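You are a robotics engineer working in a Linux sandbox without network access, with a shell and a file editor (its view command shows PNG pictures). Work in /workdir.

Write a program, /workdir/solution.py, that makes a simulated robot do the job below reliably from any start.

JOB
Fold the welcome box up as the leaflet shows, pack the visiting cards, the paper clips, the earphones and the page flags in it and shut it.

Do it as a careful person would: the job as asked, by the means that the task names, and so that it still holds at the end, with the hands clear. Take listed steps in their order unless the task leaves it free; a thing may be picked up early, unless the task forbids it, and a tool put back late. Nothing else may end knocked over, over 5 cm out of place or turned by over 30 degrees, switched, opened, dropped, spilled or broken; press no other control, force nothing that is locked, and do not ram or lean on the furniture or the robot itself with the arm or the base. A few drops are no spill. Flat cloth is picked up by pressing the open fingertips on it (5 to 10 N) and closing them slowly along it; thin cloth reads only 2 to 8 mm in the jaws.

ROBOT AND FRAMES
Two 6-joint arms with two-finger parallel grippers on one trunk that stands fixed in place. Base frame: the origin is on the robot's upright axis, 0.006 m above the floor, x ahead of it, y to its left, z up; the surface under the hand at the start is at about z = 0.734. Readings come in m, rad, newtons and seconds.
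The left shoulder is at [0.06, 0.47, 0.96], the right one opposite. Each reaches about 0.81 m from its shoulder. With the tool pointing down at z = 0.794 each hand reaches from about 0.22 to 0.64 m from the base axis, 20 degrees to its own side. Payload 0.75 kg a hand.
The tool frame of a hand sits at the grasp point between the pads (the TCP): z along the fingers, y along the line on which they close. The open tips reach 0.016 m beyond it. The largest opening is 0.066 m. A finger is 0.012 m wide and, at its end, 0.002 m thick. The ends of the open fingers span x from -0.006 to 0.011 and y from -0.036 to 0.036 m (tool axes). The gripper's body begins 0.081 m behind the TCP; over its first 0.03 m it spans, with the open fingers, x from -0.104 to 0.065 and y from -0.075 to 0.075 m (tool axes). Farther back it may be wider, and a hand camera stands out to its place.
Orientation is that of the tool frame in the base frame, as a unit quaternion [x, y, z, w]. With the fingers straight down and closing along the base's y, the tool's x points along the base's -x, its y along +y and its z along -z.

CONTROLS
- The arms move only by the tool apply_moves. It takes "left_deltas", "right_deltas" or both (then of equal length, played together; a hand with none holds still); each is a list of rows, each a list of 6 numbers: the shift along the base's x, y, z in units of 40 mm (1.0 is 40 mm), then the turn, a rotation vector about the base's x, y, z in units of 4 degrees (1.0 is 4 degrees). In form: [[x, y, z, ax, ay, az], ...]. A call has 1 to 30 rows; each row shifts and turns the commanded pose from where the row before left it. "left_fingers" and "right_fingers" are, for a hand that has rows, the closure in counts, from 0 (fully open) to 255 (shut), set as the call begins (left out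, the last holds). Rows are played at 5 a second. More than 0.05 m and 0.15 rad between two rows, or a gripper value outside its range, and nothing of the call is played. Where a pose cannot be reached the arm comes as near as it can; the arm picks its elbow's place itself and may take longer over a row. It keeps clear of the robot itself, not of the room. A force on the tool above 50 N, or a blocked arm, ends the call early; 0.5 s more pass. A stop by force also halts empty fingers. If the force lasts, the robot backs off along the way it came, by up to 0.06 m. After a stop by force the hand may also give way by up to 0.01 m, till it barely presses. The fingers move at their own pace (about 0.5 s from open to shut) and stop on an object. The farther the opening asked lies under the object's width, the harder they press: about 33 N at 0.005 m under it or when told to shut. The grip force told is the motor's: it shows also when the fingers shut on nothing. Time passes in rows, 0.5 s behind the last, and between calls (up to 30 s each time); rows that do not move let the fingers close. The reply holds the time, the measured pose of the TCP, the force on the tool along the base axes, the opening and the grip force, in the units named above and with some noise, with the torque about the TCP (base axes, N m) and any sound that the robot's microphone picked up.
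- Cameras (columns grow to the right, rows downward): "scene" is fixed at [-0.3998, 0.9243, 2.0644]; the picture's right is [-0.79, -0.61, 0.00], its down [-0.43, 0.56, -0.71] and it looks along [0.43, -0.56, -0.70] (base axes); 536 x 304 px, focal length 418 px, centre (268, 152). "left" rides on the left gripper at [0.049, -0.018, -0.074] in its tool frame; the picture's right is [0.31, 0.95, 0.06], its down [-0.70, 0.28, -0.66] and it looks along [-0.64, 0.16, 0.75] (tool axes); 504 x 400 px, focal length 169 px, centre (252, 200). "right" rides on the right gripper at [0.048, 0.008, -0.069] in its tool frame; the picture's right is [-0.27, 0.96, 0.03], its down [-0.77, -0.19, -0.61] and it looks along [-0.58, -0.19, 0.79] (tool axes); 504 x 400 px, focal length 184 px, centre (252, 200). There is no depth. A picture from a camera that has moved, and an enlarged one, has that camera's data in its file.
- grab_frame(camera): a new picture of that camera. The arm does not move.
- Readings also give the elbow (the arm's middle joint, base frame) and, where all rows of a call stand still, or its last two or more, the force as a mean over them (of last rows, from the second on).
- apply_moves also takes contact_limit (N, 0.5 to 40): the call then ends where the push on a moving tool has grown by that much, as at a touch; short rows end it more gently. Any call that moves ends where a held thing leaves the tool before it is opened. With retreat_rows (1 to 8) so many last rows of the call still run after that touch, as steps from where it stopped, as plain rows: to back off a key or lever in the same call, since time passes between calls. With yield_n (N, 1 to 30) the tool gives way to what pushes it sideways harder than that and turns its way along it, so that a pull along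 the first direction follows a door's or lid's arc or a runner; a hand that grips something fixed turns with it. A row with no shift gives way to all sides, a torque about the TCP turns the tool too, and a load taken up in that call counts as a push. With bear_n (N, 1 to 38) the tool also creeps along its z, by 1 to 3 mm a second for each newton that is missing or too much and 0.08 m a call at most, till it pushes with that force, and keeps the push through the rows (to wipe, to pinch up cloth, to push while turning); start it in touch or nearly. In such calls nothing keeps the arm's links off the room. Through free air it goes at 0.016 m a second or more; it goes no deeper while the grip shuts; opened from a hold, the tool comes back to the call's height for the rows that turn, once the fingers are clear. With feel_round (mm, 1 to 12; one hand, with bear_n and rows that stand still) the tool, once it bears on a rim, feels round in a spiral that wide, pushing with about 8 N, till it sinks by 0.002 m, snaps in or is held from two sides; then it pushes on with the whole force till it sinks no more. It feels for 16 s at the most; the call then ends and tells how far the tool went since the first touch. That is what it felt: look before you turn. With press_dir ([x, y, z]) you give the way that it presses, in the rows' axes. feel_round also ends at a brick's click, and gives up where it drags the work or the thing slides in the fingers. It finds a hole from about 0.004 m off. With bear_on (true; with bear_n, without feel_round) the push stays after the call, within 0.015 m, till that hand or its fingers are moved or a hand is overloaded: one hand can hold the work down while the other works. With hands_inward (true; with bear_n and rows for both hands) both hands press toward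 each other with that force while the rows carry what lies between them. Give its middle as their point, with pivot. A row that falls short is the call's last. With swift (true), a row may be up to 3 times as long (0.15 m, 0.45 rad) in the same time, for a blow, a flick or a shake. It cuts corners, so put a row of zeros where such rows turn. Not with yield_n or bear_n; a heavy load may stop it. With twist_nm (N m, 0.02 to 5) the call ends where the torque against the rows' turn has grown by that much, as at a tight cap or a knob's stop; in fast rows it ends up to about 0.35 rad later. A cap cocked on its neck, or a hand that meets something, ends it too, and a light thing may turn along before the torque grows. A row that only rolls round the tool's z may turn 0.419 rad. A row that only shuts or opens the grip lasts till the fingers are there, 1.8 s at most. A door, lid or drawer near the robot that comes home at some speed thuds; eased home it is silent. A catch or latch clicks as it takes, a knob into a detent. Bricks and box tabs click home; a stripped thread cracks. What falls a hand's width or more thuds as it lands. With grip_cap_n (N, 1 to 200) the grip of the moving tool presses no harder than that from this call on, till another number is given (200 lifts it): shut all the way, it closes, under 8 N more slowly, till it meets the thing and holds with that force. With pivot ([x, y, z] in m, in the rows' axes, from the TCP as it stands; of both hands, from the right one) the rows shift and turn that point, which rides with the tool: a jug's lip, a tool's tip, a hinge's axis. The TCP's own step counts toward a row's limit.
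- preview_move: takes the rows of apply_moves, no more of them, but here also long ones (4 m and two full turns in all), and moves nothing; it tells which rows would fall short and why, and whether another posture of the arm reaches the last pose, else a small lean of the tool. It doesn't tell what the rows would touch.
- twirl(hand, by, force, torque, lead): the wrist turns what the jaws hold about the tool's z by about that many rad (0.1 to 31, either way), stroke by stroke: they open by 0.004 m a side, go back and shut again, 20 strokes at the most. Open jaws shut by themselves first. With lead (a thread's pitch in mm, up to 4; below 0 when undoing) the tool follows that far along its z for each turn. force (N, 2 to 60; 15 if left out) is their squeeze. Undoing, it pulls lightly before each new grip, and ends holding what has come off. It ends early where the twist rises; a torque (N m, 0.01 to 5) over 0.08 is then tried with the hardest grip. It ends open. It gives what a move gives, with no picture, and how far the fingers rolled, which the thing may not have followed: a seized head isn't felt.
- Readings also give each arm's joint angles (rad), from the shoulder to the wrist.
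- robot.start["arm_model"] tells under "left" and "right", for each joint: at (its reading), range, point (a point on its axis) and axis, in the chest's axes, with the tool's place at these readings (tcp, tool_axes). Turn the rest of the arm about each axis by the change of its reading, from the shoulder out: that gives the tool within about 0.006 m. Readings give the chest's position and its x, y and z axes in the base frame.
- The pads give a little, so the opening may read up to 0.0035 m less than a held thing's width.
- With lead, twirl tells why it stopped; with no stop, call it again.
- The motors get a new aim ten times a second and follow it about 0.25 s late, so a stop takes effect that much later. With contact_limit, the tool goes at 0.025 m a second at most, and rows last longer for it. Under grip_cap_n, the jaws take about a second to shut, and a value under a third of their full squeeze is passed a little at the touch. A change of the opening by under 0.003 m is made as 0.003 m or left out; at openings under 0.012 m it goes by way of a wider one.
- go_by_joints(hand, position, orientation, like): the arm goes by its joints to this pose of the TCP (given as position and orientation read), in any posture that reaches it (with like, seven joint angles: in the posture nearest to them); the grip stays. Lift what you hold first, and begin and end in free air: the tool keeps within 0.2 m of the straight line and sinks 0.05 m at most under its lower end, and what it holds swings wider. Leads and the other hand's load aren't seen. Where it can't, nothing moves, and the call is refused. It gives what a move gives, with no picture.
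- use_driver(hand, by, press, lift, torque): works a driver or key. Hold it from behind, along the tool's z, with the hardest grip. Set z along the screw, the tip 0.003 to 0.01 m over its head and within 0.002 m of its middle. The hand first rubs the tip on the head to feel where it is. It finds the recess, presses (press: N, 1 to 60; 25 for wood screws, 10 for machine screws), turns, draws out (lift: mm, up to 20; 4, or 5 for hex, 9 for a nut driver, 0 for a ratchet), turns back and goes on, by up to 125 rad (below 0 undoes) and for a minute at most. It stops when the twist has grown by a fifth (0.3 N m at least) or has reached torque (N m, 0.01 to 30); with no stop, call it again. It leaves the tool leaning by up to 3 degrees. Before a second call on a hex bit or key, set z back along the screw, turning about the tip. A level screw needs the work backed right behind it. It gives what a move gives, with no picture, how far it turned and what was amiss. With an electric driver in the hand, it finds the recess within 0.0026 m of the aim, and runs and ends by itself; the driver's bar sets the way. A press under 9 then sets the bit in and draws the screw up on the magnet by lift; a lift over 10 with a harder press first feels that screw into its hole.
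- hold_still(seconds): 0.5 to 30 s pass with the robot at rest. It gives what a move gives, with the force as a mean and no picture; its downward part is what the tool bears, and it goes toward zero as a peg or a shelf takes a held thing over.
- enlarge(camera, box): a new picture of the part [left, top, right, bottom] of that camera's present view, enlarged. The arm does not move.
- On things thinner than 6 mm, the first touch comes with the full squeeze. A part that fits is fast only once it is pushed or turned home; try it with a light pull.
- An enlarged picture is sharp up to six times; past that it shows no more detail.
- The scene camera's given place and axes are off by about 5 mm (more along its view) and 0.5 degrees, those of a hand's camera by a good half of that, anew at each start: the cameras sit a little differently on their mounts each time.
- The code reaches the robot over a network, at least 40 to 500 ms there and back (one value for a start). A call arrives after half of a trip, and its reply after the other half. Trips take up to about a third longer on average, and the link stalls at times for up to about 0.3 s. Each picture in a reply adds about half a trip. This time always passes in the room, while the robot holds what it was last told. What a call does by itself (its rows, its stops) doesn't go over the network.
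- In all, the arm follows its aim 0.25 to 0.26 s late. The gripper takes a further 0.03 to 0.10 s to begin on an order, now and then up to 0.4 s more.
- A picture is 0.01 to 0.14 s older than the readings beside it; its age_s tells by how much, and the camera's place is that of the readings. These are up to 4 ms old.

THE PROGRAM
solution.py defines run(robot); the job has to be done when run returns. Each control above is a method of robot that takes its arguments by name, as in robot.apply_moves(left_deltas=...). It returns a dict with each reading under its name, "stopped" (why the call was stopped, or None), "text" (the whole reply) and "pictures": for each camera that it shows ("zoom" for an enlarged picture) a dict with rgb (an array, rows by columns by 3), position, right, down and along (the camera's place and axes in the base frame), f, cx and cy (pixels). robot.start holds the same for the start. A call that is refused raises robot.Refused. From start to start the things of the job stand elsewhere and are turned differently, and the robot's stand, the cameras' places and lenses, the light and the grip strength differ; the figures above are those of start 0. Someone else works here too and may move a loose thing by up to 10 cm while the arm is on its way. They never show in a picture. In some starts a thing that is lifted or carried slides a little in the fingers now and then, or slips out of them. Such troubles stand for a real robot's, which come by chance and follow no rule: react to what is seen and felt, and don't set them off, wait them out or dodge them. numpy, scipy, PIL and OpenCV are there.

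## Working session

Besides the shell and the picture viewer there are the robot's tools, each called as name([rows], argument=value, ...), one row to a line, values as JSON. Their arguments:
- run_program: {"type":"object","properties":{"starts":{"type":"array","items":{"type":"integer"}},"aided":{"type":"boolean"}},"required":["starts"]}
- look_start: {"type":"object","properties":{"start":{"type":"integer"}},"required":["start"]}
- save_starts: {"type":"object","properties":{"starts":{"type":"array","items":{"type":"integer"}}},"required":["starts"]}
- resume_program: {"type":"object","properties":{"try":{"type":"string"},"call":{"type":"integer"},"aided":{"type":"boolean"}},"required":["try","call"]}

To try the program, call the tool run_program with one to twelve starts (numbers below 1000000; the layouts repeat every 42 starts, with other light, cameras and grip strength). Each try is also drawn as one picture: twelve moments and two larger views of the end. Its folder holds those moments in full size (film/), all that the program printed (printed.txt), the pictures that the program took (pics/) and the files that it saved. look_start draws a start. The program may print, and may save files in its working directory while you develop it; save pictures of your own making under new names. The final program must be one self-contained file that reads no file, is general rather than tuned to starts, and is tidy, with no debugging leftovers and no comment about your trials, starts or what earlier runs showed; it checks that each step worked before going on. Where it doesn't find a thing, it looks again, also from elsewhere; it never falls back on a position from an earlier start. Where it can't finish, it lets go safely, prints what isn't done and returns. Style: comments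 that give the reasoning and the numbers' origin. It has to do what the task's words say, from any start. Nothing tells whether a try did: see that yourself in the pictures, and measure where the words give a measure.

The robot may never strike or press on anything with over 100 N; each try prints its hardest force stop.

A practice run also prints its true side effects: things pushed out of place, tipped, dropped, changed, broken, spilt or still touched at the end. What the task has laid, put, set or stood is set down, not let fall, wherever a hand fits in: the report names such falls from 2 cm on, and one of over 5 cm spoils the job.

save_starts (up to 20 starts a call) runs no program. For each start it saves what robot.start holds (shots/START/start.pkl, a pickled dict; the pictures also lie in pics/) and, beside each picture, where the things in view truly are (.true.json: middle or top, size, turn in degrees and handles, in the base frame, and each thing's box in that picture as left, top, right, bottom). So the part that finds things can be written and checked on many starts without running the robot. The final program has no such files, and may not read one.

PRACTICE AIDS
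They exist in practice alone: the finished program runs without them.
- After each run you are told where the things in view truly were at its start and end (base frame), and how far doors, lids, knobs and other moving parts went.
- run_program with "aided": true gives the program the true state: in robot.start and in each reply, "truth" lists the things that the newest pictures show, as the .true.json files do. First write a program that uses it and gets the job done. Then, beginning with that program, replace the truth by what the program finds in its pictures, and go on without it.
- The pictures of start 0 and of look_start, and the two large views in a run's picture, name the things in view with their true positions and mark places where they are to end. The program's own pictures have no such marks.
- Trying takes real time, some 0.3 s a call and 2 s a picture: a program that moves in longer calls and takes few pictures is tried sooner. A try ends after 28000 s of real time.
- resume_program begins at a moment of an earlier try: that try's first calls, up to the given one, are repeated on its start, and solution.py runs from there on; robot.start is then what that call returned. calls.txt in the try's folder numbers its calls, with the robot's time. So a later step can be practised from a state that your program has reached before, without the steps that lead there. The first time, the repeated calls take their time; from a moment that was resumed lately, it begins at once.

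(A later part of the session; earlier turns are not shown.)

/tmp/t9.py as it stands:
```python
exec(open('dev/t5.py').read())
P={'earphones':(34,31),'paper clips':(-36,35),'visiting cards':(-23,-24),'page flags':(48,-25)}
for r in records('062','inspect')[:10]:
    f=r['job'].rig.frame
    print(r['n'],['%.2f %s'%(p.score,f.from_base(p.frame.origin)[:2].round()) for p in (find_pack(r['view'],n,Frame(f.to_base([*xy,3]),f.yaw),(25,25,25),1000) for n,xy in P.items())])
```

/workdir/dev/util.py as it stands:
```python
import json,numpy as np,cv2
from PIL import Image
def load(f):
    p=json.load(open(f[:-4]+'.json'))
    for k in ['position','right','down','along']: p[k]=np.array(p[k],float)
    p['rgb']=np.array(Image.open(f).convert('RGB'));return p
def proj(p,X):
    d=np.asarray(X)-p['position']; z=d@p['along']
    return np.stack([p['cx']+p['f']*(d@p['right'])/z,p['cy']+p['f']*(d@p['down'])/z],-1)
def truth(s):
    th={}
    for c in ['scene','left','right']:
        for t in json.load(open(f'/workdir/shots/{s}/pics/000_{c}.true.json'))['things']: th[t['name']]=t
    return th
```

```bash
cd /workdir && cat src/e_pack.py src/f_main.py; cat mk.sh l.sh l2.sh st.sh dev/sub.py dev/e1.py
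```

```text
# ======================================================================== packing

# The hand as boxes in tool axes, from the pictures: the fingers' middle, their rail and the two cameras.
BULK = np.array([[(-20, -20, -35), (23, 20, -25)], [(-18, -75, -98), (20, 75, -72)],
                 [(38, -30, -105), (72, 30, -65)], [(-112, -23, -135), (-36, 23, -95)]])
# The hand may lean about the line on which its jaws close: the pack stays level.
GRIPS = [tool(heading, lean) for heading in (0, 180) for lean in range(-24, 25, 6)]
PADS, PAD_HEIGHT = (2.0, 0.0, 10.0), 12 * EZ      # the fingertips end 6 mm over the table
# The packs lie in one layer, in two rows. The jaws close across the rows, and at the height of the rim a
# finger is 20 mm thick: that sets how near the back and the front wall a pack's face can be put.
ROWS = ('visiting cards', 'page flags'), ('earphones', 'paper clips')
ROW_FACES = {1: 56.0, -1: -52.0}
# A pack's place: on the far (+1) or near `side` of the x where its row's packs meet, at the back (+1) or front `end`.
Slot = namedtuple('Slot', 'name seam side end')


def discomfort(arm, frame, axes, obstacles):
    """How badly a grip at `frame` suits an arm; from about 1 on, a joint is at its end or the hand touches something."""
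    axes = frame.axes @ axes
    tcp = frame.to_base(PAD_HEIGHT) - axes @ PADS
    # The robot's platform ends at x = 185, 80 mm over the table. The leaflet slopes back from x = 570 or
    # farther, and no pack lies more than 50 mm behind its foot.
    x, y, z = frame.origin
    room = [(185, 80), *[(max(570, x - 50) + 0.73 * up, up) for up in (90, 120, 150)]]
    points = (np.vstack([obstacles, [(ahead, y + aside, z + up) for ahead, up in room for aside in range(-120, 121, 20)]]) - tcp) @ axes
    gap = np.maximum(BULK[:, None, 0] - points, points - BULK[:, None, 1]).max(2).min()
    return strain(arm.side, tcp + 40 * EZ, axes) + (max(20 - gap, 0) / 25) ** 3 + axes[2, 0] ** 2


class Packer:
    def __init__(self, rig, eyes):
        self.rig, self.eyes, self.views, self.guesses = rig, eyes, [], {}
        self.slots, self.empty = [], []

    def survey(self, names, across=350):
        """Looks over the table on both sides, and lists for each pack where it may be, the likeliest place first."""
        self.views = []
        for arm in self.rig.arms:
            for ahead in (140, 40, -60):
                self.eyes.visit(arm, (180, -8 * (ahead > 0), 0.1 * (350 - across)), (ahead, across, 250))
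                self.views.append(self.eyes.view(arm))
            self.eyes.park(arm)
        for name in names:
            seen = [find_pack([view], name, Frame([view.place[0] + 110, across * view.arm.side, self.rig.frame.origin[2]]), (170, 260, 90), 15000)
                    for view in self.views]
            self.guesses[name] = sorted([pack for pack in seen if pack.score > 0.3], key=lambda pack: -pack.score)

    def plan(self, pack, goals):
        """The arm, the grip and the goal (either way round) that suit best, after their discomfort."""
        box = self.rig.frame.to_base(folded(self.eyes.angles, RIM_MARKS)[0, ::3])
        options = []
        for arm in self.rig.arms:
            for axes in GRIPS:
                taking = discomfort(arm, pack.frame, axes, box)
                options += [(taking + discomfort(arm, goal, axes, box), arm, axes, goal)
                            for either in goals if taking < 4 for goal in (either, either.moved(0, 0, 180))]
        return min(options, key=lambda option: option[0], default=(99.0, None, None, None))

    def take(self, name, goals):
        """Picks a pack up; gives the arm, its grip and the goal that it has chosen."""
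        sweeps = [350, 120, 420]
        for _ in range(12):
            if not self.guesses[name]:
                if not sweeps:
                    break
                self.survey([name], sweeps.pop(0))
                continue
            guess = self.guesses[name].pop(0)
            cost, arm, axes, goal = self.plan(guess, goals)
            if cost > 4:
                continue
            for other in self.rig.arms:
                if other is not arm and abs(other.tcp[1]) < 300:
                    self.eyes.park(other)
            # Close up it is seen more finely, but in the hand's shadow: so look from two heights.
            views = []
            for height in (150, 90):
                arm.swing(axes, PAD_HEIGHT - height * axes[:, 2], PADS, guess.frame, WIDE)
                views.append(self.eyes.view(arm))
            pack = find_pack(views, name, guess.frame, (20, 20, 20), 1000)
            # It may have been moved even between these looks.
            latest = find_pack(views[1:], name, pack.frame, (4, 4, 4), 100)
            if latest.score > 0.22 and pack.score > max(0.35, 0.7 * latest.score):
                if self.grasp(arm, pack, axes):
                    self.guesses[name] = [pack]
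                    return arm, axes, goal
            else:
                pack = max((find_pack([view], name, guess.frame, (130, 130, 90), 12000) for view in views), key=lambda pack: pack.score)
            if pack.score > 0.35:
                self.guesses[name].insert(0, pack)
            arm.nudge(60 * EZ)
        raise Trouble('the %s could not be picked up' % name)

    def grasp(self, arm, pack, axes):
        arm.go(axes, PAD_HEIGHT + 28 * EZ, tip=PADS, frame=pack.frame, opening=pack.size[1] + 16)
        arm.settle(1.2)
        arm.nudge(-28 * EZ, step=5)
        if arm.lag()[2] > -6:       # else a finger stands on the pack
            arm.nudge(*[ZERO] * 6, opening=0, grip_cap_n=12)
            if abs(arm.opening - pack.size[1]) < 6:
                return True
        arm.nudge(ZERO, ZERO, ZERO, 80 * EZ, opening=WIDE, grip_cap_n=200)
        return False

    def carry(self, arm, pack, path, down):
        """Takes a gripped pack along a path and sets it down; tells whether it stayed in the fingers."""
        def held():
            return arm.opening > pack.size[1] - 8

        def way_back():
            return path[np.argmin([norm(aim.point - arm.tcp) for aim in path])::-1]

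        legs = [lambda: arm.follow(path[1:2], 10, frame=Frame()), lambda: arm.swing(path[2].axes, path[2].point, PADS, Frame()),
                lambda: arm.follow(path[2:], 15, frame=Frame()), lambda: arm.settle(1.2), lambda: arm.follow(down, 4, frame=Frame())]
        try:
            while legs and held():
                legs.pop(0)()
        except Trouble:
            for aim in way_back():      # the pack must not be let go in the air
                arm.swing(aim.axes, aim.point, PADS, Frame())
            raise
        arrived = held()
        arm.nudge(ZERO, ZERO, ZERO, opening=max(arm.opening, pack.size[1]) + 4, grip_cap_n=200)
        if not legs:
            arm.nudge(25 * EZ, step=5)
        if len(legs) < 3:
            arm.follow(path[:1:-1], 20, frame=Frame())
        arm.nudge(max(120 - arm.where()[2], 0) * EZ)
        self.eyes.park(arm)
        return arrived

    def move(self, name, goals, way=None):
        """Brings a pack to one of some goals. A pack that slips out is fetched again.

        `way` gives the pack's path through free air and then its way down, as places of its foot,
        each with the hand's lean toward its own side.
        """
        for _ in range(5):
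            arm, axes, goal = self.take(name, goals)
            pack = self.guesses[name][0]
            paths = way(arm, pack) if way else ([(goal.origin + 42 * EZ, 0)], [(goal.origin - 2 * EZ, 0)])
            over, down = ([Aim(foot + PAD_HEIGHT, turn(EX, -lean * arm.side) @ goal.axes @ axes, PADS) for foot, lean in path] for path in paths)
            start = pack.frame.to_base(PAD_HEIGHT)
            up = [Aim(np.append(start[:2], height), pack.frame.axes @ axes, PADS) for height in (start[2], over[0].point[2])]
            if self.carry(arm, pack, up + over, down):
                self.guesses[name] = [pack._replace(frame=goal)]
                return
        raise Trouble('the %s kept slipping out of the fingers' % name)

    def clear(self, zones):
        """Sets aside every pack that lies in one of these convex zones of the table."""
        def gap(frame, size):
            corners = frame.to_base([(x, y, 0) * size / 2 for x in (-1, 0, 1) for y in (-1, 0, 1)])
            return -max(cv2.pointPolygonTest(zone, corner[:2], True) for zone in zones for corner in corners)

        for _ in range(8):
            self.survey(PACKS)
            in_the_way = [found[0] for found in self.guesses.values() if found and gap(found[0].frame, found[0].size) < 25]
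            if not in_the_way:
                return
            pack = in_the_way[0]
            side, masks = np.sign(pack.frame.origin[1]), [view.table() for view in self.views]
            # Bare table under the pack and under the open fingers beside it.
            patch = np.array([(x, y, 0) for x in np.linspace(-0.5, 0.5, 15) for y in np.linspace(-0.5, 0.5, 15)]) * (pack.size + [30, 40, 0])
            spots = []
            for spot in (Frame([x, side * y, pack.frame.origin[2]], yaw) for x in range(340, 621, 20) for y in range(290, 431, 20) for yaw in (0, 90)):
                bare = np.max([sample(mask, view.pixels(spot.to_base(patch))[None]) for view, mask in zip(self.views, masks)], axis=0).mean()
                spots.append((20 * (1 - bare) + max(40 - gap(spot, pack.size), 0) / 8 + norm(spot.origin - pack.frame.origin) / 1000, spot))
            spots.sort(key=lambda spot: spot[0])
            self.move(pack.name, [spot for cost, spot in spots[:8] if cost < spots[0][0] + 0.3])

    def place_in(self, slot, size):
        """The middle of a pack's foot in its slot, in the box's frame."""
        return np.array([slot.seam + slot.side * (size[0] / 2 + 2.5), ROW_FACES[slot.end] - slot.end * size[1] / 2, CARD])

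    def goal_in(self, slot, size):
        return Frame(self.rig.frame.to_base(self.place_in(slot, size)), self.rig.frame.yaw)

    def arrange(self):
        """Gives each pack its slot, the back row first, in the arrangement that suits the arms best."""
        self.survey(PACKS)
        for name in PACKS:
            for across in until(lambda: self.guesses[name], (420, 250, 120), 'the %s are not to be seen' % name):
                self.survey([name], across)
        packs, options = {name: found[0] for name, found in self.guesses.items()}, []
        for rows, *sides in product((ROWS, ROWS[::-1]), (1, -1), (1, -1)):
            slots = []
            for (long, short), side, end in zip(rows, sides, (1, -1)):
                seam = side * (packs[short].size[0] - packs[long].size[0]) / 2
                slots += [Slot(long, seam, side, end), Slot(short, seam, -side, end)]
            options.append((sum(self.plan(packs[slot.name], [self.goal_in(slot, packs[slot.name].size)])[0] for slot in slots), slots))
        return min(options)[1]

    def put_in(self, slot):
        box = self.rig.frame

        def way(arm, pack):
            x, y, floor = self.place_in(slot, pack.size)
            wide = x + 5 * slot.side        # it comes down clear of its neighbour
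            if slot.end > 0:
                down = [(wide, y - 15, 62), (wide, y - 5, 10), (x, y, floor + 3), (x, y, floor - 2)]
            else:
                # The finger's sloping back slides down the front wall while the other one eases the back row away.
                down = [(wide, y - 9, 62), (wide, y - 8, 24), (wide, y - 3, 12), (x, y, floor + 3), (x, y, floor - 2)]
            over = [((wide, down[0][1] - 20, 100), 5)]
            if arm.side == box.hand:
                # The back hand comes over the lid; so high up, it reaches far enough only with a lean.
                top = folded(self.eyes.angles, RIM_MARKS)[0, :, 2].max() + 30
                over = [((wide, 260, top), 0), ((wide, 60, top), 22), ((wide, -15, top - 40), 20), ((wide, min(down[0][1], 0), 110), 6)]
            return [(box.to_base(foot), lean) for foot, lean in over + [(down[0], 0)]], [(box.to_base(foot), 0) for foot in down]

        self.move(slot.name, [self.goal_in(slot, PACKS[slot.name])], way)

    def take_stock(self, views):
        """Notes the slots whose packs are not seen in the box, in their place or elsewhere; tells whether all are in."""
        def is_in(slot):
            searches = (self.goal_in(slot, PACKS[slot.name]), (25, 25, 25), 1000), (Frame(self.rig.frame.to_base(CARD * EZ)), (65, 55, 90), 6000)
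            return any(find_pack([view], slot.name, *where).score > 0.3 for where in searches for view in views)

        self.empty = [slot for slot in self.slots if not is_in(slot)]
        return not self.empty


def run(robot):
    Job(Rig(robot)).do()
# usage: mk.sh start  |  mk.sh start run call [start run call ...]   builds solution.py from src + harness + dev/e1.py
python3 - "$@" <<'P'
import sys,pickle,glob
a=sys.argv[1:]
st=[(pickle.load(open('runs/%s_start%s/state.pkl'%(r,n),'rb'))[0][int(c)],int(c)) for n,r,c in zip(a[::3],a[1::3],a[2::3])]
open('solution.py','w').write(''.join(open(f).read() for f in sorted(glob.glob('src/*.py')))+'STATE=%r\n'%st+open('dev/harness.py').read()+open('dev/e1.py').read())
P
python3 dev/dry.py $(($1 % 42)) 2>&1 | tail -n 14 | cut -c1-200
# usage: l.sh from to [run]   lines of the newest log (without settling and looking)
d=${3:+runs/$3/}; d=${d:-$(ls -d runs/*/ | tail -n 1)}; awk -v a=$1 -v b=$2 '$1>=a && $1<=b' ${d}log.txt | grep -v "settle\|grab_frame\|inspect L\|inspect R\|park.visit" | sed 's/experiment\.//; s/^\([0-9]*\) [a-z_]*\./\1 /; s/  */ /g' | cut -c1-170
sh l.sh "$@" | sed 's/ F[-0-9,]* / /; s/push_wall_upright/pwu/; s/roll_inner_wall/roll/; s/pinch_walls/pinch/; s/raise_front_wall/rfw/; s/press_tabs/tabs/' | cut -c1-125
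# usage: st.sh RUNGLOB   one line a step
for d in runs/$1*/; do echo "== $d $(grep -v '^[a-z]* *[a-z]* \[(' $d/printed.txt | cut -c1-150 | tail -n 6)"; grep "MEASURE\|STOP\|click\|TRACK False" $d/log.txt | sed 's/ MEASURE /:/; s/^\([0-9]*\) .*STOP \(.\{0,28\}\).*/\1:STOP(\2)/; s/^\([0-9]*\) [a-z_.]* [^c]*\(click.*\)/\1:\2/' | tr '\n' ' '; echo; done
def sub(f,*pairs):
    s=open(f).read()
    for a,b in zip(pairs[::2],pairs[1::2]):
        assert s.count(a)==1,(f,a,s.count(a))
        s=s.replace(a,b)
    open(f,'w').write(s)
def between(f,a,b,new):
    s=open(f).read();i=s.index(a);j=s.index(b,i+1) if b else len(s)
    open(f,'w').write(s[:i]+new+s[j:])
def experiment(job):
    job.do()
```

```bash
cd /workdir && cat dev/harness.py dev/dry.py dev/t11.py dev/t13.py dev/t5.py dev/t9.py; nproc; free -g
```

```text
# ---- dev harness
import pickle, sys
np.set_printoptions(precision=1, suppress=True, linewidth=200)
CAL = {16: dict(left=[-5.9, 4.0, -7.5, 23.8, -9.2, 23.7, -0.0, -6.0, -5.2, -2.9, -2.5, 0.1, -2.8, 2.0, -1.2, -0.1, 0.0, -2.8, -5.9], right=[-13.4, 1.5, -7.8, 46.3, -12.1, -42.3, 4.7, -0.4, -3.6, -0.8, -3.7, -0.1, -3.4, -4.0, -3.7, 0.0, -0.0, -4.9, -2.4], box=([0.3665, -0.0171, 0.7478], -2.35)),
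 12: dict(left=[13.5, 0.9, -0.4, -47.7, 16.0, -32.5, 1.2, -2.1, 1.1, -3.9, -4.3, 0.6, 2.4, -2.4, -2.8, 0.1, -0.2, -3.3, -6.0], right=[5.3, 1.7, 1.4, -21.4, 4.4, 67.2, 1.1, 3.0, -2.5, -2.4, -2.5, 0.3, 1.4, 1.1, 0.2, 0.0, -0.3, -4.5, -4.0], box=([0.4034, -0.0115, 0.7418], -13.2))}
SHORT = {'left side': 'LS', 'right side': 'RS', 'left front ear': 'LF', 'right front ear': 'RF', 'left back ear': 'LB', 'right back ear': 'RB', 'front wall': 'FW', 'wall top': 'WT', 'inner wall': 'IW', 'back wall': 'BW', 'lid': 'LID', 'left lid wing': 'LW', 'right lid wing': 'RW', 'lid flap': 'FL'}
def _box(x0, x1, y0, y1, z0, z1, st=8):
    g = np.stack(np.meshgrid(*[np.linspace(a, b, int(abs(b - a) / st) + 2) for a, b in ((x0, x1), (y0, y1), (z0, z1))], indexing='ij'), -1)
    m = np.ones(g.shape[:3], bool); m[1:-1, 1:-1, 1:-1] = False
    return g[m]
_BODY = np.vstack([_box(-18, 20, -75, 75, -98, -72), _box(38, 72, -30, 30, -105, -65), _box(-112, -36, -23, 23, -135, -95), _box(-36, 22, -35, 35, -200, -100)])
def _cloud(arm, o):
    P = Posture(arm.side, joint_angles(arm.side, arm.tcp, arm.axes)); T, R, pt = P.tcp, P.axes, P.joint_points; f = []
    for s in range(0, 89, 4):
        for y in (o + .1 * s, o + min(.47 * s, 17 + .3 * (s - 36), 25.5)):
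            for x in np.linspace(max(-2 - .36 * s, -26), min(8 + .3 * s, 28), 4): f += [(x, y, 16 - s), (x, -y, 16 - s)]
    a = (pt[3] + (pt[2] - pt[3]) * np.linspace(0, 1, 20)[:, None])[:, None] + np.vstack([np.eye(3), -np.eye(3)]) * 30
    return T + np.array(f) @ R.T, np.vstack([T + _BODY @ R.T, a.reshape(-1, 3)])
import io
class _P(pickle.Pickler):
    def persistent_id(p, o): return 'spy' if type(o) is Spy else 'ZERO' if type(o) is View else o.__name__ if isinstance(o, type) and globals().get(o.__name__) is o else None
def freeze(o):
    b = io.BytesIO(); _P(b).dump(o); return b.getvalue()
class Spy:
    """wraps the robot: counts calls, logs, saves state"""
    def __init__(s, robot):
        s.robot = robot; s.start = robot.start; s.Refused = robot.Refused; s.n = 0; s.job = None; s.states = {}; s.th = {}; s.old = []; s.oldbox = ''
        s.dry = type(robot).__name__ == 'Dry'; s.f = open('/dev/null' if s.dry else 'log.txt', 'w'); s.note(robot.start); s.r = robot.start; s.op = {}; s.pics = []
    def note(s, r):
        t = r.get('truth') or []
        if isinstance(t, dict): t = t['things']
        s.fresh = {x['name']: x for x in t}; s.th.update(s.fresh)
    def ang(s): return {b: s.th['welcome box ' + a]['now'] for a, b in SHORT.items() if 'welcome box ' + a in s.th}
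    def frame(s):
        f = s.job.rig.frame; yaw = f.yaw
        if s.dry or 'welcome box' not in s.th: return f
        c = np.array(s.th['welcome box']['centre']) * 1000
        for n, sg, off in (('back wall', 0, (0, 81.5)), ('front wall', 180, (0, -81.6)), ('left side', 90, (-86.5, 0)), ('right side', -90, (86.5, 0))):
            if 'welcome box ' + n in s.fresh:
                t = s.fresh['welcome box ' + n]; a = t['axis']; yaw = np.degrees(np.arctan2(a[1], a[0])) - sg
                if 'welcome box' not in s.fresh: c = np.array(t['pivot']) * 1000 - turn(EZ, yaw) @ [*off, 0]
                yaw = (yaw + 90) % 180 - 90; break
        return Frame([c[0], c[1], f.origin[2]], yaw, f.hand)
    def changes(s):
        now = ['%s%.0f' % kv for kv in s.ang().items() if abs(kv[1]) > .5]; A = s.ang()
        if A.get('IW', 0) > 55 and (s.job.rig.sounds.count('click') < 2 or 'click' in s.r.get('text', '')):
            c = np.cumsum([A['FW'], A['WT'], A['IW']]); now.append('tab%.1f,%.1f' % (-81.6 - cos(c) @ [49.3, 6.5, 49.9], 1.5 + sin(c) @ [49.3, 6.5, 49.9]))
        o = ' '.join(a for a in now if a not in s.old); s.old = now
        if 'welcome box' in s.th:
            f = s.frame(); g = s.job.rig.frame; v = ' box%.0f,%.0f,%.0f' % (*g.from_base(f.origin)[:2], (f.yaw - g.yaw) * g.hand) + (' tilt%d' % s.th['welcome box']['tilt'] if s.th['welcome box']['tilt'] else '')
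            v = v.replace('-0', '0')
            if v != s.oldbox: o += v
            s.oldbox = v
        return o
    def __getattr__(s, name):
        def call(**k):
            r = getattr(s.robot, name)(**k); s.n += 1; s.note(r); s.k = k
            if name in ('grab_frame', 'enlarge'):
                s.f.write('%d %s %s %s\n' % (s.n, s.caller(), name, k['camera'])); s.pics.append(dict(n=s.n, caller=s.caller(), ang=s.ang(), th=dict(s.th), reply={**{a: b for a, b in r.items() if a not in ('truth', 'text')}, 'pictures': {c: {a: b for a, b in p.items() if a != 'rgb'} for c, p in r['pictures'].items()}}, job=None if s.dry else freeze(s.job)))
            else: s.r = r
            return r
        return call
    def caller(s):
        f = sys._getframe(2); o = []
        while f and len(o) < 2:
            if type(f.f_locals.get('self')).__name__ not in ('Arm', 'Rig') and f.f_code.co_name not in ('_take', 'call', 'sweep', '<lambda>', 'g'): o.append(f.f_code.co_name)
            elif f.f_code.co_name in ('settle', 'touch', 'press', 'insist', 'give_way'): o.append(f.f_code.co_name)
            if f.f_code.co_name == 'run': break
            f = f.f_back
        return '.'.join(o[::-1])
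    def close(s):
        s.states[s.n] = freeze(s.job); s.f.close()
        if not s.dry: pickle.dump((s.states, s.pics), open('state.pkl', 'wb'))
_take0, _set0, _follow0 = Rig.take, Arm.set_aim, Rig.follow
def _take(self, reply):
    s = self.robot
    if s.dry:
        for a in self.arms:
            P = Posture(a.side, a.q_aim); reply.update({a.name + '_position': P.tcp / 1000, a.name + '_orientation': Rotation.from_matrix(P.axes).as_quat(), a.name + '_joint angles': np.insert(a.q_aim, 2, 0), a.name + '_opening': max(s.op.get(a.name, 66), 8) / 1000})
    n = len(self.sounds); _take0(self, reply)
    if 'camera' in s.k: return
    arms = [a for a in self.arms if a.name + '_deltas' in s.k]; arms = [a for a in arms if a is not self.holder] or arms; o = ''
    for a in arms: o += ' %s %.0f,%.0f,%.1f e%.0f,%.0f,%.0f' % (a.name[0].upper(), *a.where(), *(a.where() - a.aim().point)) + (' f%.0f,%.0f,%.0f' % tuple(a.aim().force) if a.force.any() else '') + ' F%.0f,%.0f,%.0f' % tuple(-np.array(reply[a.name + '_wrist_force']) @ self.frame.axes) + (' w%.1f' % a.opening if a.name + '_fingers' in s.k else '')
    s.f.write('%d %s%s %s %s%s\n' % (s.n, s.caller(), o.replace('-0,', '0,'), s.changes(), ' '.join(self.sounds[n:]), ' STOP ' + reply['stopped'][:70] if reply['stopped'] else ' '.join(l for l in reply['text'].splitlines() if not l.startswith(('left_', 'right_', 'chest', 'clock', 'heard', 'truth')) and 'joints allow' not in l)[:200])); s.f.flush()
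def _set(self, point, axes, force):
    _set0(self, point, axes, force); s = self.rig.robot; q = self.q_aim
    if (q[2] < .35 or q[2] > 3.05 or q[4] < .25 or q[4] > 2.15 or abs(q[3]) > 3 or abs(q[5]) > 3 or q[1] > 1.18) and s.__dict__.get('w1') != s.n: s.w1 = s.n; print(s.n, 'UNREACH', s.caller(), self.name, self.aim().point.round(), q.round(2).tolist(), file=sys.stdout if s.dry else s.f)
    if s.dry:
        from scipy.spatial import cKDTree
        C = [_cloud(a, s.op.get(a.name, 66) / 2) for a in self.rig.arms]
        if len(C) < 2: return
        d = cKDTree(np.vstack(C[0])).query(np.vstack(C[1]))[0].min(); z = min(c[1][:, 2].min() for c in C) - self.rig.frame.origin[2]
        pf = min(np.maximum(c[1][:, 0] - 185, c[1][:, 2] - 830).min() for c in C)
        if min(d, z + 5, pf) < 10 and s.__dict__.get('w2') != s.n: s.w2 = s.n; print('WARN', s.n, s.caller(), 'hands %d table %d platform %d' % (d, z, pf), *[a.aim().point.round().astype(int).tolist() for a in self.rig.arms])
def _follow(self, paths, step=30.0, openings=None, **k):
    for a, w in (openings or {}).items(): self.robot.op[a.name] = w
    _follow0(self, paths, step, openings, **k)
Rig.take, Arm.set_aim, Rig.follow = _take, _set, _follow
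def _saving(f):
    def g(self, *a, **k):
        f(self, *a, **k); s = self.robot
        if not s.dry: s.states[s.n] = freeze(s.job)
    return g
Rig.play, Rig.wait = _saving(Rig.play), _saving(Rig.wait)
def say(job, tag):
    s = job.rig.robot; print(s.n, tag, 't%.0f' % s.r['clock'], ' '.join('%s%.0f' % kv for kv in s.ang().items() if abs(kv[1]) > .5))
def shot(job, size=350, at=(0, 0, 30)):
    s = job.rig.robot
    if 'sc' not in s.__dict__: s.sc = s.grab_frame(camera='scene')['pictures']['scene']
    p = s.sc; d = job.rig.frame.to_base(at) / 1000 - p['position']; z = d @ p['along']; u, v = p['cx'] + p['f'] * (d @ p['right']) / z, p['cy'] + p['f'] * (d @ p['down']) / z; h = size / 2000 * p['f'] / z
    s.enlarge(camera='scene', box=[int(max(0, u - h * 1.76)), int(max(0, v - h)), int(min(536, u + h * 1.76)), int(min(304, v + h))])
def given(job, n):
    c = CAL[n]; job.rig.frame = Frame(np.array(c['box'][0]) * 1000, c['box'][1]); job.rig.frame = job.rig.robot.frame()
    for a in job.rig.arms:
        x = np.array(c[a.name]); a.zero = x[:6] / 1000; a.give = np.r_[0, x[15:], 0] / 1000; a.shift = x[12:15]; a.aim_here()
def run(robot):
    s = Spy(robot)
    if s.dry: Arm.touch = lambda self, direction=-EZ, reach=8: self.nudge(6 * unit(direction)) or True
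    if s.dry: Job.drag = lambda self, within=0: setattr(self.rig, 'frame', self.home); Job.bear_on_wall = lambda self, n: self.back.go(tool(90, -20, 24), (-66, -76, 54))
    if s.dry:
        def take(self, name, goals):
            g = self.guesses[name][0]; cost, arm, axes, goal = self.plan(g, goals); print('WARN plan', name, arm.name, round(cost, 2), axes[:, 2].round(2), goal.origin, goal.yaw)
            arm.swing(axes, PAD_HEIGHT - 150 * axes[:, 2], PADS, g.frame, WIDE); arm.go(axes, PAD_HEIGHT, tip=PADS, frame=g.frame, opening=g.size[1]); return arm, axes, goal
        Packer.take, Packer.survey, Packer.clear, Eyes.fit_errors = take, lambda *a: 0, lambda *a: 0, lambda *a: 0
    if s.dry and not STATE: Job.pack = lambda self: 0
    if STATE:
        class U(pickle.Unpickler):
            def persistent_load(u, n): return s if n == 'spy' else globals()[n]
        jobs = [(U(io.BytesIO(b)).load(), c) for b, c in STATE]
        job, CALL = jobs[0] if s.dry else min(jobs, key=lambda j: sum(norm(a.reading[0] - 1000 * np.array(robot.start[a.name + '_position'])) for a in j[0].rig.arms)); job.rig.robot = s
        if not hasattr(job, 'angles'): job.angles = job.eyes.angles = defaultdict(float, job.eyes.angles)
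        if not s.dry:
            for a in job.rig.arms: a.read(robot.start)
    else: job = Job(Rig(s)); CALL = 0
    s.job = job; s.n = CALL
    if not s.dry: getattr(sys.stdout, 'reconfigure', dict)(line_buffering=True)
    try: experiment(job)
    except Exception as e:
        if s.dry: raise
        import traceback; traceback.print_exc(file=s.f); print('CRASH', s.n, repr(e)[:150])
    finally: s.close()
def _track(job): job.rig.frame = job.rig.robot.frame()
Job.track = _track
_etrack, _emeasure = Eyes.track, Eyes.measure
def _et(self, *a, **k):
    s = self.rig.robot
    if s.dry: return True
    f = _etrack(self, *a, **k)
    g = s.frame(); h = self.rig.frame
    s.f.write('%d TRACK %s err %.0f,%.0f,%.1f at %.0f,%.0f,%.0f t%.0f\n' % (s.n, f, *(h.origin - g.origin)[:2], h.yaw - g.yaw, *h.origin[:2], h.yaw, s.r['clock'])); return f
def _em(self, views, names):
    s = self.rig.robot
    if s.dry: return
    _emeasure(self, views, names); h = self.rig.frame.hand
    s.f.write('%d MEASURE %s\n' % (s.n, ' '.join('%s=%.0f/%.0f' % (short(n, h), self.angles[n], s.ang().get(short(n, h), -99)) for n in names)))
Eyes.measure = _em
_insp = Job.inspect
def _in(self, *a, **k):
    v = _insp(self, *a, **k); s = self.rig.robot
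    if not s.dry: s.states[s.n] = freeze(s.job)
    return v
Job.inspect = _in
def short(n, hand):
    if isinstance(n, str): return SHORT.get(n, 'FL')
    return SHORT[('right ' if n[1] * hand > 0 else 'left ') + n[0].replace('wing', 'lid wing')]
Eyes.track = _et
_fp = find_pack
def find_pack(views, name, frame, span, count=4000):
    p = _fp(views, name, frame, span, count); s = views[0].arm.rig.robot
    if not s.dry and span[0] < 160 and name in s.th:
        t = s.th[name]; s.f.write('%d PACK %s %d/%d %.2f err %.0f,%.0f,%.0f size %.0f,%.0f\n' % (s.n, name[-5:], len(views), span[0], p.score, *(p.frame.origin[:2] - 1000 * np.array(t['centre'][:2])), (p.frame.yaw - t['yaw'] + 45) % 90 - 45, *(np.sort(p.size[:2]) - 1000 * np.sort(t['size'][:2]))))
    return p
import sys,pickle,importlib.util,numpy as np,io,contextlib
sys.path.insert(0,'dev')
n=int(sys.argv[1])
class Dry:
    Refused=KeyError
    def __init__(s):
        s.start=pickle.load(open(f'shots/{n}/start.pkl','rb'));s.r=dict(s.start);s.r['text']='heard: click, click';s.r['stopped']=None
    def apply_moves(s,**k): return s.r
    def hold_still(s,**k): return s.r
    def grab_frame(s,**k): return dict(pictures=s.r['pictures'])
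    def enlarge(s,**k): return dict(pictures={'zoom':s.r['pictures']['scene']})
b=io.StringIO(); sys.path.insert(0,'.'); import solution
try:
    with contextlib.redirect_stdout(b): solution.run(Dry())
finally: print('\n'.join(l for l in b.getvalue().split('\n') if 'UNREACH' in l or 'WARN' in l)[:1800] or 'dry ok')
exec(open('dev/env.py').read())
for run in sys.argv[1:]:
  for d in sorted(glob.glob('/workdir/runs/%s*'%run)):
    A=pickle.load(open(d+'/state.pkl','rb'))[1]
    k=[i for i,r in enumerate(A) if 'sight_lid' in r['caller']]
    if not k: continue
    th=A[k[0]-1]['th']; b=th['welcome box']; f=Frame(1000*np.array(b['centre']),b['yaw']); print(d[-11:],end=' ')
    for n in PACKS:
        t=th[n]; g=Frame(1000*np.array(t['centre']),t['yaw']); c=f.from_base(g.to_base(500*np.array([(x*t['size'][0],y*t['size'][1],t['size'][2]) for x in(-1,1) for y in(-1,1)])))
        print('%s x%.0f..%.0f y%.0f..%.0f z%.0f a%.0f |'%(n[-5:],c[:,0].min(),c[:,0].max(),c[:,1].min(),c[:,1].max(),c[:,2].max(),(t['yaw']-b['yaw']+45)%90-45),end=' ')
    print()
exec(open('dev/t5.py').read())
for run in sys.argv[1:]:
  for r in records(run,'inspect'):
    j=r['job']
    if not j.packer.slots or r['ang']['BW']>47: continue
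    f=j.rig.frame; p=find_pack([r['view']],'earphones',Frame(f.to_base(CARD*EZ)),(65,55,90),6000)
    print('%d:%s%.2f'%(r['n'],'+' if norm(p.frame.origin[:2]-1000*np.array(r['th']['earphones']['centre'][:2]))<20 else '-',p.score),end=' ')
  print()
exec(open('dev/env.py').read())
NAMES={'LS':('side',-1),'RS':('side',1),'LF':('front ear',-1),'RF':('front ear',1),'LB':('back ear',-1),'RB':('back ear',1),'FW':'front wall','WT':'wall top','IW':'inner wall','BW':'back wall','LID':'lid','LW':('wing',-1),'RW':('wing',1),'FL':'flap'}
def true_angles(r):
    h=r['job'].rig.frame.hand
    return {(n if isinstance(n,str) else (n[0],n[1]*h)):v for n,v in ((NAMES[k],v) for k,v in r['ang'].items())}
if 't5' in sys.argv[0]:
    R=[r for r in records(sys.argv[1]) if str(r['n']) in sys.argv[2].split(',')]
    sheet([overlay(r['view'],*([r['job'].rig.frame.to_base(folded(true_angles(r),RIM_MARKS)[0,::2])] if len(sys.argv)>4 else [])) for r in R],int(sys.argv[3]))
exec(open('dev/env.py').read())
from scipy.spatial import cKDTree
def _box(x0, x1, y0, y1, z0, z1, st=6):
    g = np.stack(np.meshgrid(*[np.linspace(a, b, int(abs(b - a) / st) + 2) for a, b in ((x0, x1), (y0, y1), (z0, z1))], indexing='ij'), -1)
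    m = np.ones(g.shape[:3], bool); m[1:-1, 1:-1, 1:-1] = False
    return g[m]
B = np.vstack([_box(-18, 20, -75, 75, -98, -72), _box(38, 72, -30, 30, -105, -65), _box(-112, -36, -23, 23, -135, -95), _box(-36, 22, -35, 35, -200, -100)])
def F(o): return np.array([(x,sg*y,16-s) for s in range(0,89,4) for y in (o+.1*s,o+min(.47*s,17+.3*(s-36),25.5)) for sg in(1,-1) for x in np.linspace(max(-2-.36*s,-26),min(8+.3*s,28),6)])
A={n:90 for n in FRONT_WALLS+SIDE_WALLS+[('front ear',1),('front ear',-1)]}; A.update({('back ear',1):78,('back ear',-1):78})
W=cKDTree(np.vstack([folded(A,RIM_MARKS)[0],folded(A,FACES)])); O=np.array([406,0,740.])
out=[]
for xr,lr in product((38,48,56),(0,-6)):
  aR=tool(180,lr); tR=np.array([xr,-78,4])-aR@TIPS; R=cKDTree(tR+np.vstack([B,F(6)])@aR.T)
  for xl,yaw,hd in product((-30,-40,-50,-60),(-10,0,10,20),(0,180)):
    a=turn(EZ,yaw)@tool(hd,0,67); tip=np.array([2,8.5*np.sign(-a[2,1]),-2]); t=np.array([xl,-76,52])-a@tip
    d=R.query(t+np.vstack([B,F(0)])@a.T)[0].min(); w=W.query(t+B@a.T)[0].min()
    out.append((round(min(d,w+5)),round(d),round(w),xr,lr,xl,yaw,hd,round(strain(1,O+t,a),2),round(strain(-1,O+tR,aR),2)))
for o in sorted(out)[::-1][:14]: print(*o)
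2
               total        used        free      shared  buff/cache   available
Mem:               3           0           3           0           0           3
Swap:              0           0           0
```

```bash
cd /workdir && sh st.sh 072; sh l2.sh 100 200 072_start4
```

```text
== runs/072_start1/ Trouble: the inner wall has jammed
Trouble: the fingers have missed the back ears
Trouble: the fingers have missed the back ears
Not done: lock its tabs; fold the back wall up; fold the lid's wings and flap; stand the lid up; pack the four things; shut the lid
174:LS=7/12 188:LS=41/40 209:RS=23/23 233:LS=74/77 249:RS=80/78 260:LS=72/74 260:LB=76/77 271:RS=74/75 271:RB=78/77 294:LS=74/74 294:LF=76/76 306:RS=74/74 306:RF=80/79 322:WT=12/12 339:FW=53/53 
== runs/072_start10/ Trouble: the lid would not stay shut
Trouble: the lid would not stay shut
Trouble: the lid would not stay shut
Not done: shut the lid
176:LS=1/15 191:LS=41/38 207:RS=30/29 232:LS=74/78 247:RS=80/79 258:LS=74/74 258:LB=76/76 272:RS=74/75 272:RB=78/78 293:LS=74/74 293:LF=76/77 304:RS=76/76 304:RF=78/79 318:WT=12/12 334:FW=55/53 357:STOP(stopped in row 3 (right hand) 360:STOP(stopped in row 2 (right hand) 393:click click 416:LB=74/76 416:RB=78/78 427:RB=88/91 438:LB=84/86 472:BW=42/91 LID=7/5 518:RW=-3/0 538:RW=-2/0 557:RW=38/35 572:RW=94/95 587:LW=15/11 600:LW=102/94 614:FL=20/14 629:FL=68/71 669:BW=38/89 LID=7/5 683:BW=38/39 LID=5/5 840:LID=65/64 847:LID=77/76 859:LID=65/64 866:LID=77/76 878:LID=87/73 890:LID=65/64 898:LID=75/74 911:BW=13/50 LID=-3/44 932:LID=70/68 939:LID=89/76 955:BW=19/48 LID=-12/45 977:LID=71/69 985:LID=76/75 997:LID=67/65 1004:LID=77/79 1017:LID=76/74 1029:LID=63/62 1038:LID=80/80 1054:BW=8/49 LID=88/49 1084:LID=67/70 1092:LID=81/79 1108:BW=12/50 LID=-6/55 1129:LID=71/72 1136:LID=74/76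 1150:LID=64/70 1159:LID=81/79 1175:BW=12/50 LID=-1/56 1195:LID=69/72 1203:LID=77/78 1215:LID=62/68 1224:LID=83/82 1240:BW=10/50 LID=2/56 1272:LID=71/74 1279:LID=75/77 1293:LID=71/74 1303:LID=75/76 1315:LID=89/76 1327:LID=66/72 1334:LID=79/78 1350:BW=15/50 LID=-12/56 1373:LID=65/69 1380:LID=81/80 1396:BW=7/50 LID=-2/56 1416:LID=70/72 1423:LID=75/76 1436:LID=66/71 1443:LID=81/80 1459:BW=14/50 LID=-11/56 
== runs/072_start16/ The box is folded, packed and shut.
101:LS=12/11 116:RS=28/28 139:LS=76/78 154:RS=80/79 165:LS=72/74 165:LB=78/77 178:RS=76/76 178:RB=78/78 201:LS=74/74 201:LF=76/78 212:RS=74/75 212:RF=78/78 226:WT=16/14 242:FW=53/54 264:STOP(stopped in row 3 (right hand) 266:STOP(stopped in row 2 (right hand) 291:click click 315:LB=76/77 315:RB=76/78 325:RB=88/90 335:LB=88/89 367:BW=40/90 LID=2/-0 408:RW=26/28 420:RW=100/97 434:LW=8/12 448:LW=40/38 462:LW=97/95 476:FL=11/14 488:FL=68/73 525:BW=44/90 LID=-0/0 539:BW=42/41 LID=2/0 622:STOP(stopped in row 6 (right hand) 700:LID=64/62 707:LID=83/79 720:BW=84/87 LID=93/92 
== runs/072_start4/ Trouble: stopped in row 6 (left hand): the arm was blocked (hand on something outside); the commanded pose is now the measured one
Trouble: stopped in row 7 (right hand): the force on the tool passed its limit at 50 N (the readings are from after the stop) (hand on the other arm);
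Trouble: stopped in row 6 (left hand): the arm was blocked (hand on something outside); the commanded pose is now the measured one
Not done: fold the sides up; fold the ears in; fold the front wall up; lock its tabs; fold the back wall up; fold the lid's wings and flap; stand the 
139:LS=7/9 154:LS=36/35 171:RS=0/0 189:RS=0/0 204:RS=0/0 213:STOP(stopped in row 6 (left hand)) 271:RS=0/0 290:RS=0/0 300:STOP(stopped in row 7 (right hand) 357:RS=0/0 374:RS=0/0 388:RS=1/0 396:STOP(stopped in row 6 (left hand)) 
== runs/072_start6/ The box is folded, packed and shut.
138:LS=18/16 155:RS=26/26 178:LS=80/77 193:RS=74/78 207:LS=74/73 207:LB=78/78 220:RS=72/74 220:RB=78/78 244:LS=74/74 244:LF=76/78 256:RS=74/75 256:RF=76/78 271:WT=13/13 289:FW=55/54 312:STOP(stopped in row 3 (right hand) 315:STOP(stopped in row 2 (right hand) 317:STOP(stopped in row 3 (right hand) 335:click click 358:LB=76/78 358:RB=78/78 369:RB=90/90 380:LB=88/89 413:BW=39/90 LID=3/-0 456:RW=28/32 470:RW=96/97 484:LW=12/14 499:LW=86/93 513:FL=19/14 525:FL=72/72 564:BW=38/91 LID=4/0 578:BW=38/41 LID=3/0 698:LID=66/64 706:LID=78/77 718:BW=87/90 LID=88/91 
== runs/072_start7/ The box is folded, packed and shut.
191:RS=15/13 206:LS=27/28 229:RS=80/78 245:LS=76/78 256:RS=76/75 256:RB=76/78 270:LS=72/74 270:LB=78/78 292:RS=74/75 292:RF=80/78 304:LS=74/74 304:LF=80/78 318:WT=14/13 336:FW=54/53 359:STOP(stopped in row 3 (left hand)) 362:STOP(stopped in row 2 (left hand)) 367:STOP(stopped in row 3 (left hand)) 396:click click 417:RB=76/78 417:LB=78/78 428:LB=86/89 438:RB=86/89 470:BW=39/90 LID=3/-0 515:LW=39/37 529:LW=94/96 545:RW=-5/12 561:RW=40/36 574:RW=102/94 589:FL=21/16 602:FL=72/72 644:BW=37/91 LID=5/0 658:BW=33/41 LID=9/0 814:LID=62/60 821:LID=79/78 833:BW=89/90 LID=89/92 
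== runs/072_start8/ Trouble: the earphones could not be picked up
Trouble: the earphones could not be picked up
Trouble: the earphones could not be picked up
Not done: make room for it; slide it to the work place; fold the sides up; fold the ears in; fold the front wall up; lock its tabs; fold the back wall

101 drag R 0,-74,59.3 e0,1,-2 w66.0 
102 drag R -1,-73,7.9 e-1,2,-0 
105 touch R 2,-75,-0.5 e2,0,1 
106 touch R 2,-75,-0.5 e2,0,3 
107 press R 2,-75,-0.7 e0,0,-0 f0,0,-6 
108 drag R 2,-75,-1.0 e0,0,-1 f0,0,-6 w57.3 box2,8,0 
109 drag R -56,-4,2.6 e-1,0,-1 box-24,72,-24 tilt1 
110 drag R 1,-74,-0.3 e0,1,-0 LB1 box-2,8,1 
111 drag R 3,-75,58.7 e1,0,-1 w66.0 
115 TRACK True err 4,-8,-0.1 at 408,0,0 t219
116 hold R 0,30,97.7 e0,0,-2 w66.0 box-3,8,0 
117 hold R -2,30,7.9 e-2,0,-1 
119 touch R 1,32,4.3 e1,2,4 
120 press R 1,32,3.5 e0,0,-1 f0,0,-24 
124 TRACK True err 4,-8,-0.1 at 408,0,0 t236
125 pry L -140,53,81.1 e-2,-2,1 w66.0 
126 pry L -139,53,7.1 e-1,-2,1 
128 touch L -140,56,-1.3 e-2,1,2 
129 touch L -140,56,-1.2 e-2,1,4 
130 pry L -141,56,-1.3 e-2,1,-0 f0,0,-4 
131 pry L -135,57,-1.0 e2,2,0 f7,0,-4 
132 give_way L -135,57,-1.1 e0,2,0 f7,0,-4 
133 pry L -135,57,-1.0 e0,2,0 f15,0,-2 
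134 pry L -132,55,31.8 e1,-1,-0 LS9 
135 pry L -134,56,102.2 e-1,-1,0 
139 TRACK True err 3,-7,-0.3 at 408,1,0 t264
139 MEASURE LS=7/9
140 pry L -140,55,80.8 e0,0,1 w66.0 box-3,7,0 
141 pry L -140,54,7.4 e1,-1,1 box-3,8,0 
143 touch L -142,56,-1.4 e-1,1,2 
144 touch L -142,56,-1.4 e-1,1,4 
145 pry L -142,55,-1.3 e-1,0,0 f0,0,-4 
146 pry L -133,58,-1.5 e5,3,-0 f7,0,-4 
147 give_way L -133,58,-1.4 e0,3,-0 f7,0,-4 
148 pry L -133,57,-1.1 e0,2,0 f17,0,-2 LS10 
149 pry L -130,54,32.5 e1,-2,1 LS35 
150 pry L -132,56,101.7 e-1,-1,-0 
154 TRACK True err 3,-7,-0.1 at 409,2,-0 t293
154 MEASURE LS=36/35
155 pry L 138,54,79.7 e-1,-1,-0 w66.0 box-3,7,0 
156 pry L 138,54,7.2 e-1,-1,1 
158 touch L 141,54,0.9 e2,-1,4 
159 pry L 139,55,0.7 e0,0,-0 f0,0,-4 
160 pry L 135,57,0.9 e-2,2,0 f-7,0,-4 box-3,8,0 
161 give_way L 134,58,0.9 e-1,3,0 f-7,0,-4 box-3,8,1 
162 give_way L 134,58,0.9 e0,3,0 f-7,0,-4 
163 pry L 130,62,3.2 e-4,7,2 f-15,0,-2 RS2 box-7,9,2 
164 give_way L 124,64,2.2 e-6,9,1 f-15,0,-2 LS34 box-11,7,4 
165 give_way L 122,66,3.1 e-2,11,2 f-15,0,-2 RS1 box-12,8,4 
166 pry L 119,66,36.4 e-1,1,0 box-13,8,5 
167 pry L 119,66,106.0 e-1,0,0 
171 TRACK True err 3,-8,-0.1 at 399,2,4 t322
171 MEASURE RS=0/0
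172 pry L 140,54,80.5 e-1,-1,0 w66.0 box-3,7,0 
173 pry L 140,55,5.6 e0,0,-0 box-3,7,1 
176 touch L 141,55,0.9 e1,0,4 
177 pry L 139,57,0.6 e-1,2,-0 f0,0,-4 
178 pry L 134,57,0.9 e-4,2,-0 f-7,0,-4 
179 give_way L 133,59,0.7 e-1,4,-0 f-7,0,-4 box-4,8,1 
180 give_way L 133,59,0.7 e0,4,-0 f-7,0,-4 
181 pry L 130,62,4.2 e-3,7,3 f-17,0,-2 RS4 box-5,9,2 
182 give_way L 123,64,1.9 e-7,9,1 f-17,0,-2 box-11,8,4 
183 give_way L 116,66,1.7 e-7,11,1 f-17,0,-2 RB1 box-15,6,7 
184 pry L 113,68,34.5 e-1,1,-0 box-19,4,8 
185 pry L 113,67,105.4 e-1,1,1 box-20,4,8 
189 TRACK True err 3,-7,-0.5 at 382,-3,12 t354
189 MEASURE RS=0/0
190 pry L 138,54,80.8 e0,-1,1 w66.0 box-2,8,0 
191 pry L 137,55,6.2 e-1,0,0 
194 touch L 138,55,0.8 e0,0,4 
195 pry L 136,57,0.8 e-2,2,0 f0,0,-4 
196 pry L 134,58,0.7 e-1,3,-0 f-7,0,-4 box-3,8,0 
197 give_way L 134,59,0.7 e0,4,-0 f-7,0,-4 
198 pry L 122,63,1.8 e-12,8,1 f-19,0,-2 box-11,5,5 
199 pry L 118,67,30.9 e-2,4,-4 RF1 box-19,0,8 
200 pry L 119,65,104.1 e0,2,-1 
```

```bash
cd /workdir && sh l2.sh 600 660 072_start16 | cut -c1-120; python3 dev/t11.py 072; cat dev/env.py
```

```text
600 carry L 52,15,75.1 e-2,1,1 
603 carry L 49,29,15.0 e0,-1,2 
604 carry L 48,29,13.6 e-1,-1,1 w56.4 
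605 carry L 48,29,39.4 e-1,-1,1 RB88 
606 carry L 55,259,223.8 e1,-1,3 
607 carry L 55,260,223.7 e1,0,3 
613 TRACK True err 3,1,0.3 at 404,0,-5 t1408
613 PACK cards 1/25 1.00 err 4,0,-0 size 1,2
613 PACK flags 1/25 0.53 err 7,1,3 size -4,-1
613 PACK hones 1/25 0.08 err -61,375,25 size 0,7
613 PACK hones 1/25 0.02 err -37,372,-13 size -2,1
613 PACK hones 1/65 0.12 err 29,396,-44 size 7,-2
613 PACK hones 1/65 0.27 err 39,405,40 size 3,-3
613 PACK clips 1/25 0.01 err -131,301,7 size -3,-5
613 PACK clips 1/25 0.01 err -122,304,8 size 5,6
613 PACK clips 1/65 0.02 err -237,421,3 size -2,2
613 PACK clips 1/65 0.02 err -108,407,6 size 4,-0
614 take R 56,-369,162.7 e1,-1,1 w65.6 box-3,-2,0 
616 take R 57,-369,102.9 e1,-1,1 w65.6 
617 PACK hones 2/20 0.56 err 6,-3,0 size -1,7
617 PACK hones 1/4 0.57 err 6,-3,0 size -1,7
618 grasp R 58,-372,41.2 e0,-1,1 w61.6 
620 grasp R 58,-372,11.8 e0,0,-0 
621 grasp R 58,-373,11.4 e0,-2,-1 w45.6 
622 carry R 60,-372,63.8 e2,-1,-48 STOP stopped in row 6 (right hand): the held thing left the tool; the comma
623 carry R 58,-373,111.1 e-1,-2,-1 
624 carry R 59,-372,113.4 e1,-1,1 w49.2 
625 carry R 59,-373,117.3 e0,-1,-1 
627 take R 59,-372,162.1 e1,0,0 w66.0 
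629 take R 58,-372,101.5 e0,0,-0 w66.0 
630 PACK hones 2/20 0.58 err 6,-3,-0 size -0,7
630 PACK hones 1/4 0.58 err 6,-3,1 size -0,7
631 grasp R 57,-374,39.5 e-1,0,-0 w62.0 
635 grasp R 58,-373,13.4 e0,0,1 
636 grasp R 58,-375,11.6 e-1,-1,-0 w45.6 
637 carry R 59,-374,112.5 e1,-1,0 
638 carry R -45,-56,111.0 e-3,2,-1 
639 carry R -42,-39,73.2 e0,-1,-1 
641 carry R -37,-30,14.9 e0,-1,2 box-3,-1,0 
642 carry R -37,-30,15.2 e0,-1,2 w49.6 BW25 box-3,-3,0 
643 carry R -36,-29,38.1 e1,0,0 
644 carry R -40,-58,112.2 e2,0,0 
645 carry R -41,-58,121.1 e1,0,1 
651 TRACK True err 3,1,0.4 at 404,-1,-5 t1491
651 PACK cards 1/25 1.00 err 3,3,-0 size 1,2
651 PACK flags 1/25 0.50 err 7,1,4 size -4,0
651 PACK hones 1/25 0.70 err 4,2,0 size 2,-0
651 PACK clips 1/25 0.01 err -131,298,6 size -5,1
651 PACK clips 1/25 0.01 err -116,300,11 size 4,-2
651 PACK clips 1/65 0.01 err -115,405,-0 size -5,-2
651 PACK clips 1/65 0.02 err -109,403,6 size -4,8
652 take R 212,-364,161.1 e1,-4,-0 w65.6 box-3,-1,0 
654 take R 212,-355,101.2 e0,0,-0 w65.6 
655 PACK clips 2/20 0.93 err 5,1,-0 size 0,1
655 PACK clips 1/4 0.94 err 5,2,-0 size 0,1
656 grasp R 213,-344,39.1 e-1,0,-1 w57.6 
660 grasp R 214,-344,13.8 e1,0,2 
072_start10 cards x-23..81 y5..73 z20 a-4 | flags x-85..-31 y9..71 z18 a8 | hones x-72..2 y-50..4 z22 a1 | clips x8..68 y-47..-5 z21 a1 | 
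072_start16 cards x-64..24 y3..57 z22 a0 | flags x23..72 y6..62 z18 a5 | hones x-75..-10 y-54..-8 z24 a0 | clips x6..67 y-52..-9 z20 a1 | 
/072_start6 cards x-76..22 y-1..59 z22 a0 | flags x30..74 y9..63 z20 a0 | hones x-4..52 y-428..-356 z20 a9 | clips x3..67 y-48..-5 z22 a0 | 
/072_start7 cards x-76..19 y0..58 z22 a0 | flags x27..75 y0..60 z20 a0 | hones x-3..70 y-55..-3 z24 a0 | clips x-70..-12 y-52..-12 z22 a0 | 
import sys,glob,pickle,json,time;sys.path.insert(0,'/workdir/dev')
exec(''.join(open(f).read() for f in sorted(glob.glob('/workdir/src/*.py'))))
from PIL import Image
from util import truth
np.set_printoptions(precision=1,suppress=True,linewidth=200)
def true_frame(th):
    loc={'lid':(0,207.2),'left lid wing':(-100.8,210.3),'right lid wing':(100.8,210.3),'lid flap':(0,303.6),'back wall':(0,106.1),'left back ear':(-111,105.7),'right back ear':(111,105.7),'left front ear':(-111,-107.5),'right front ear':(111,-107.5),'inner wall':(0,-161.8),'front wall':(0,-106.3),'wall top':(0,-134.2)}
    A=np.array([v for k,v in loc.items() if 'welcome box '+k in th]);B=1000*np.array([th['welcome box '+k]['centre'][:2] for k in loc if 'welcome box '+k in th])
    a=A-A.mean(0);b=B-B.mean(0);ang=np.degrees(np.arctan2((a[:,0]*b[:,1]-a[:,1]*b[:,0]).sum(),(a*b).sum()));t=th['welcome box']
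    return Frame(np.r_[B.mean(0)-turn(EZ,ang)[:2,:2]@A.mean(0),1000*(t['centre'][2]+sum(t['foot_top_z']))/3-1.5],ang)
def overlay(view,*sets,k=1):
    im=cv2.resize(np.uint8(np.clip(view.colour*170,0,255)),None,fx=k,fy=k)
    for P,c in zip(sets,[(0,0,255),(255,0,0),(0,255,0)]):
        for u,v in (view.pixels(P)[view.depth(P)>10]+.5)*k-.5:
            if abs(u)+abs(v)<5000: cv2.circle(im,(int(round(u)),int(round(v))),1,c,-1)
    return im
def sheet(ims,cols,scale=1,f='pics/m.png'):
    h=max(i.shape[0] for i in ims);w=max(i.shape[1] for i in ims);ims=[np.pad(i,((0,h-i.shape[0]),(0,w-i.shape[1]),(0,0))) for i in ims];ims+=[ims[0]*0]*(-len(ims)%cols)
    Image.fromarray(cv2.resize(np.vstack([np.hstack(ims[i:i+cols]) for i in range(0,len(ims),cols)]),None,fx=scale,fy=scale,interpolation=cv2.INTER_AREA)).save('/workdir/'+f)
import io
class _U(pickle.Unpickler):
    def persistent_load(u,n): return None if n=='spy' else globals()[n]
def thaw(b): return _U(io.BytesIO(b)).load()
def records(run,who=''):
    d=glob.glob('/workdir/runs/%s*'%run)[0];out=[]
    F=sorted(glob.glob(d+'/pics/*.png'),key=lambda f:int(f.split('/')[-1].split('_')[0]));A=pickle.load(open(d+'/state.pkl','rb'))[1];F=F[-len(A):]
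    for i,r in enumerate(A):
        if who not in r['caller']: continue
        (cam,p),=r['reply']['pictures'].items();f=[F[i]]
        if not f: continue
        p['rgb']=np.array(Image.open(f[0]).convert('RGB'));r['cam']=cam;r['pic']=p;r['job']=j=thaw(r['job'])
        arm={a.name:a for a in j.rig.arms}.get(cam);r['view']=View(p,j.eyes.white.get(cam,j.eyes.white['scene']),arm);out.append(r)
    return out
```

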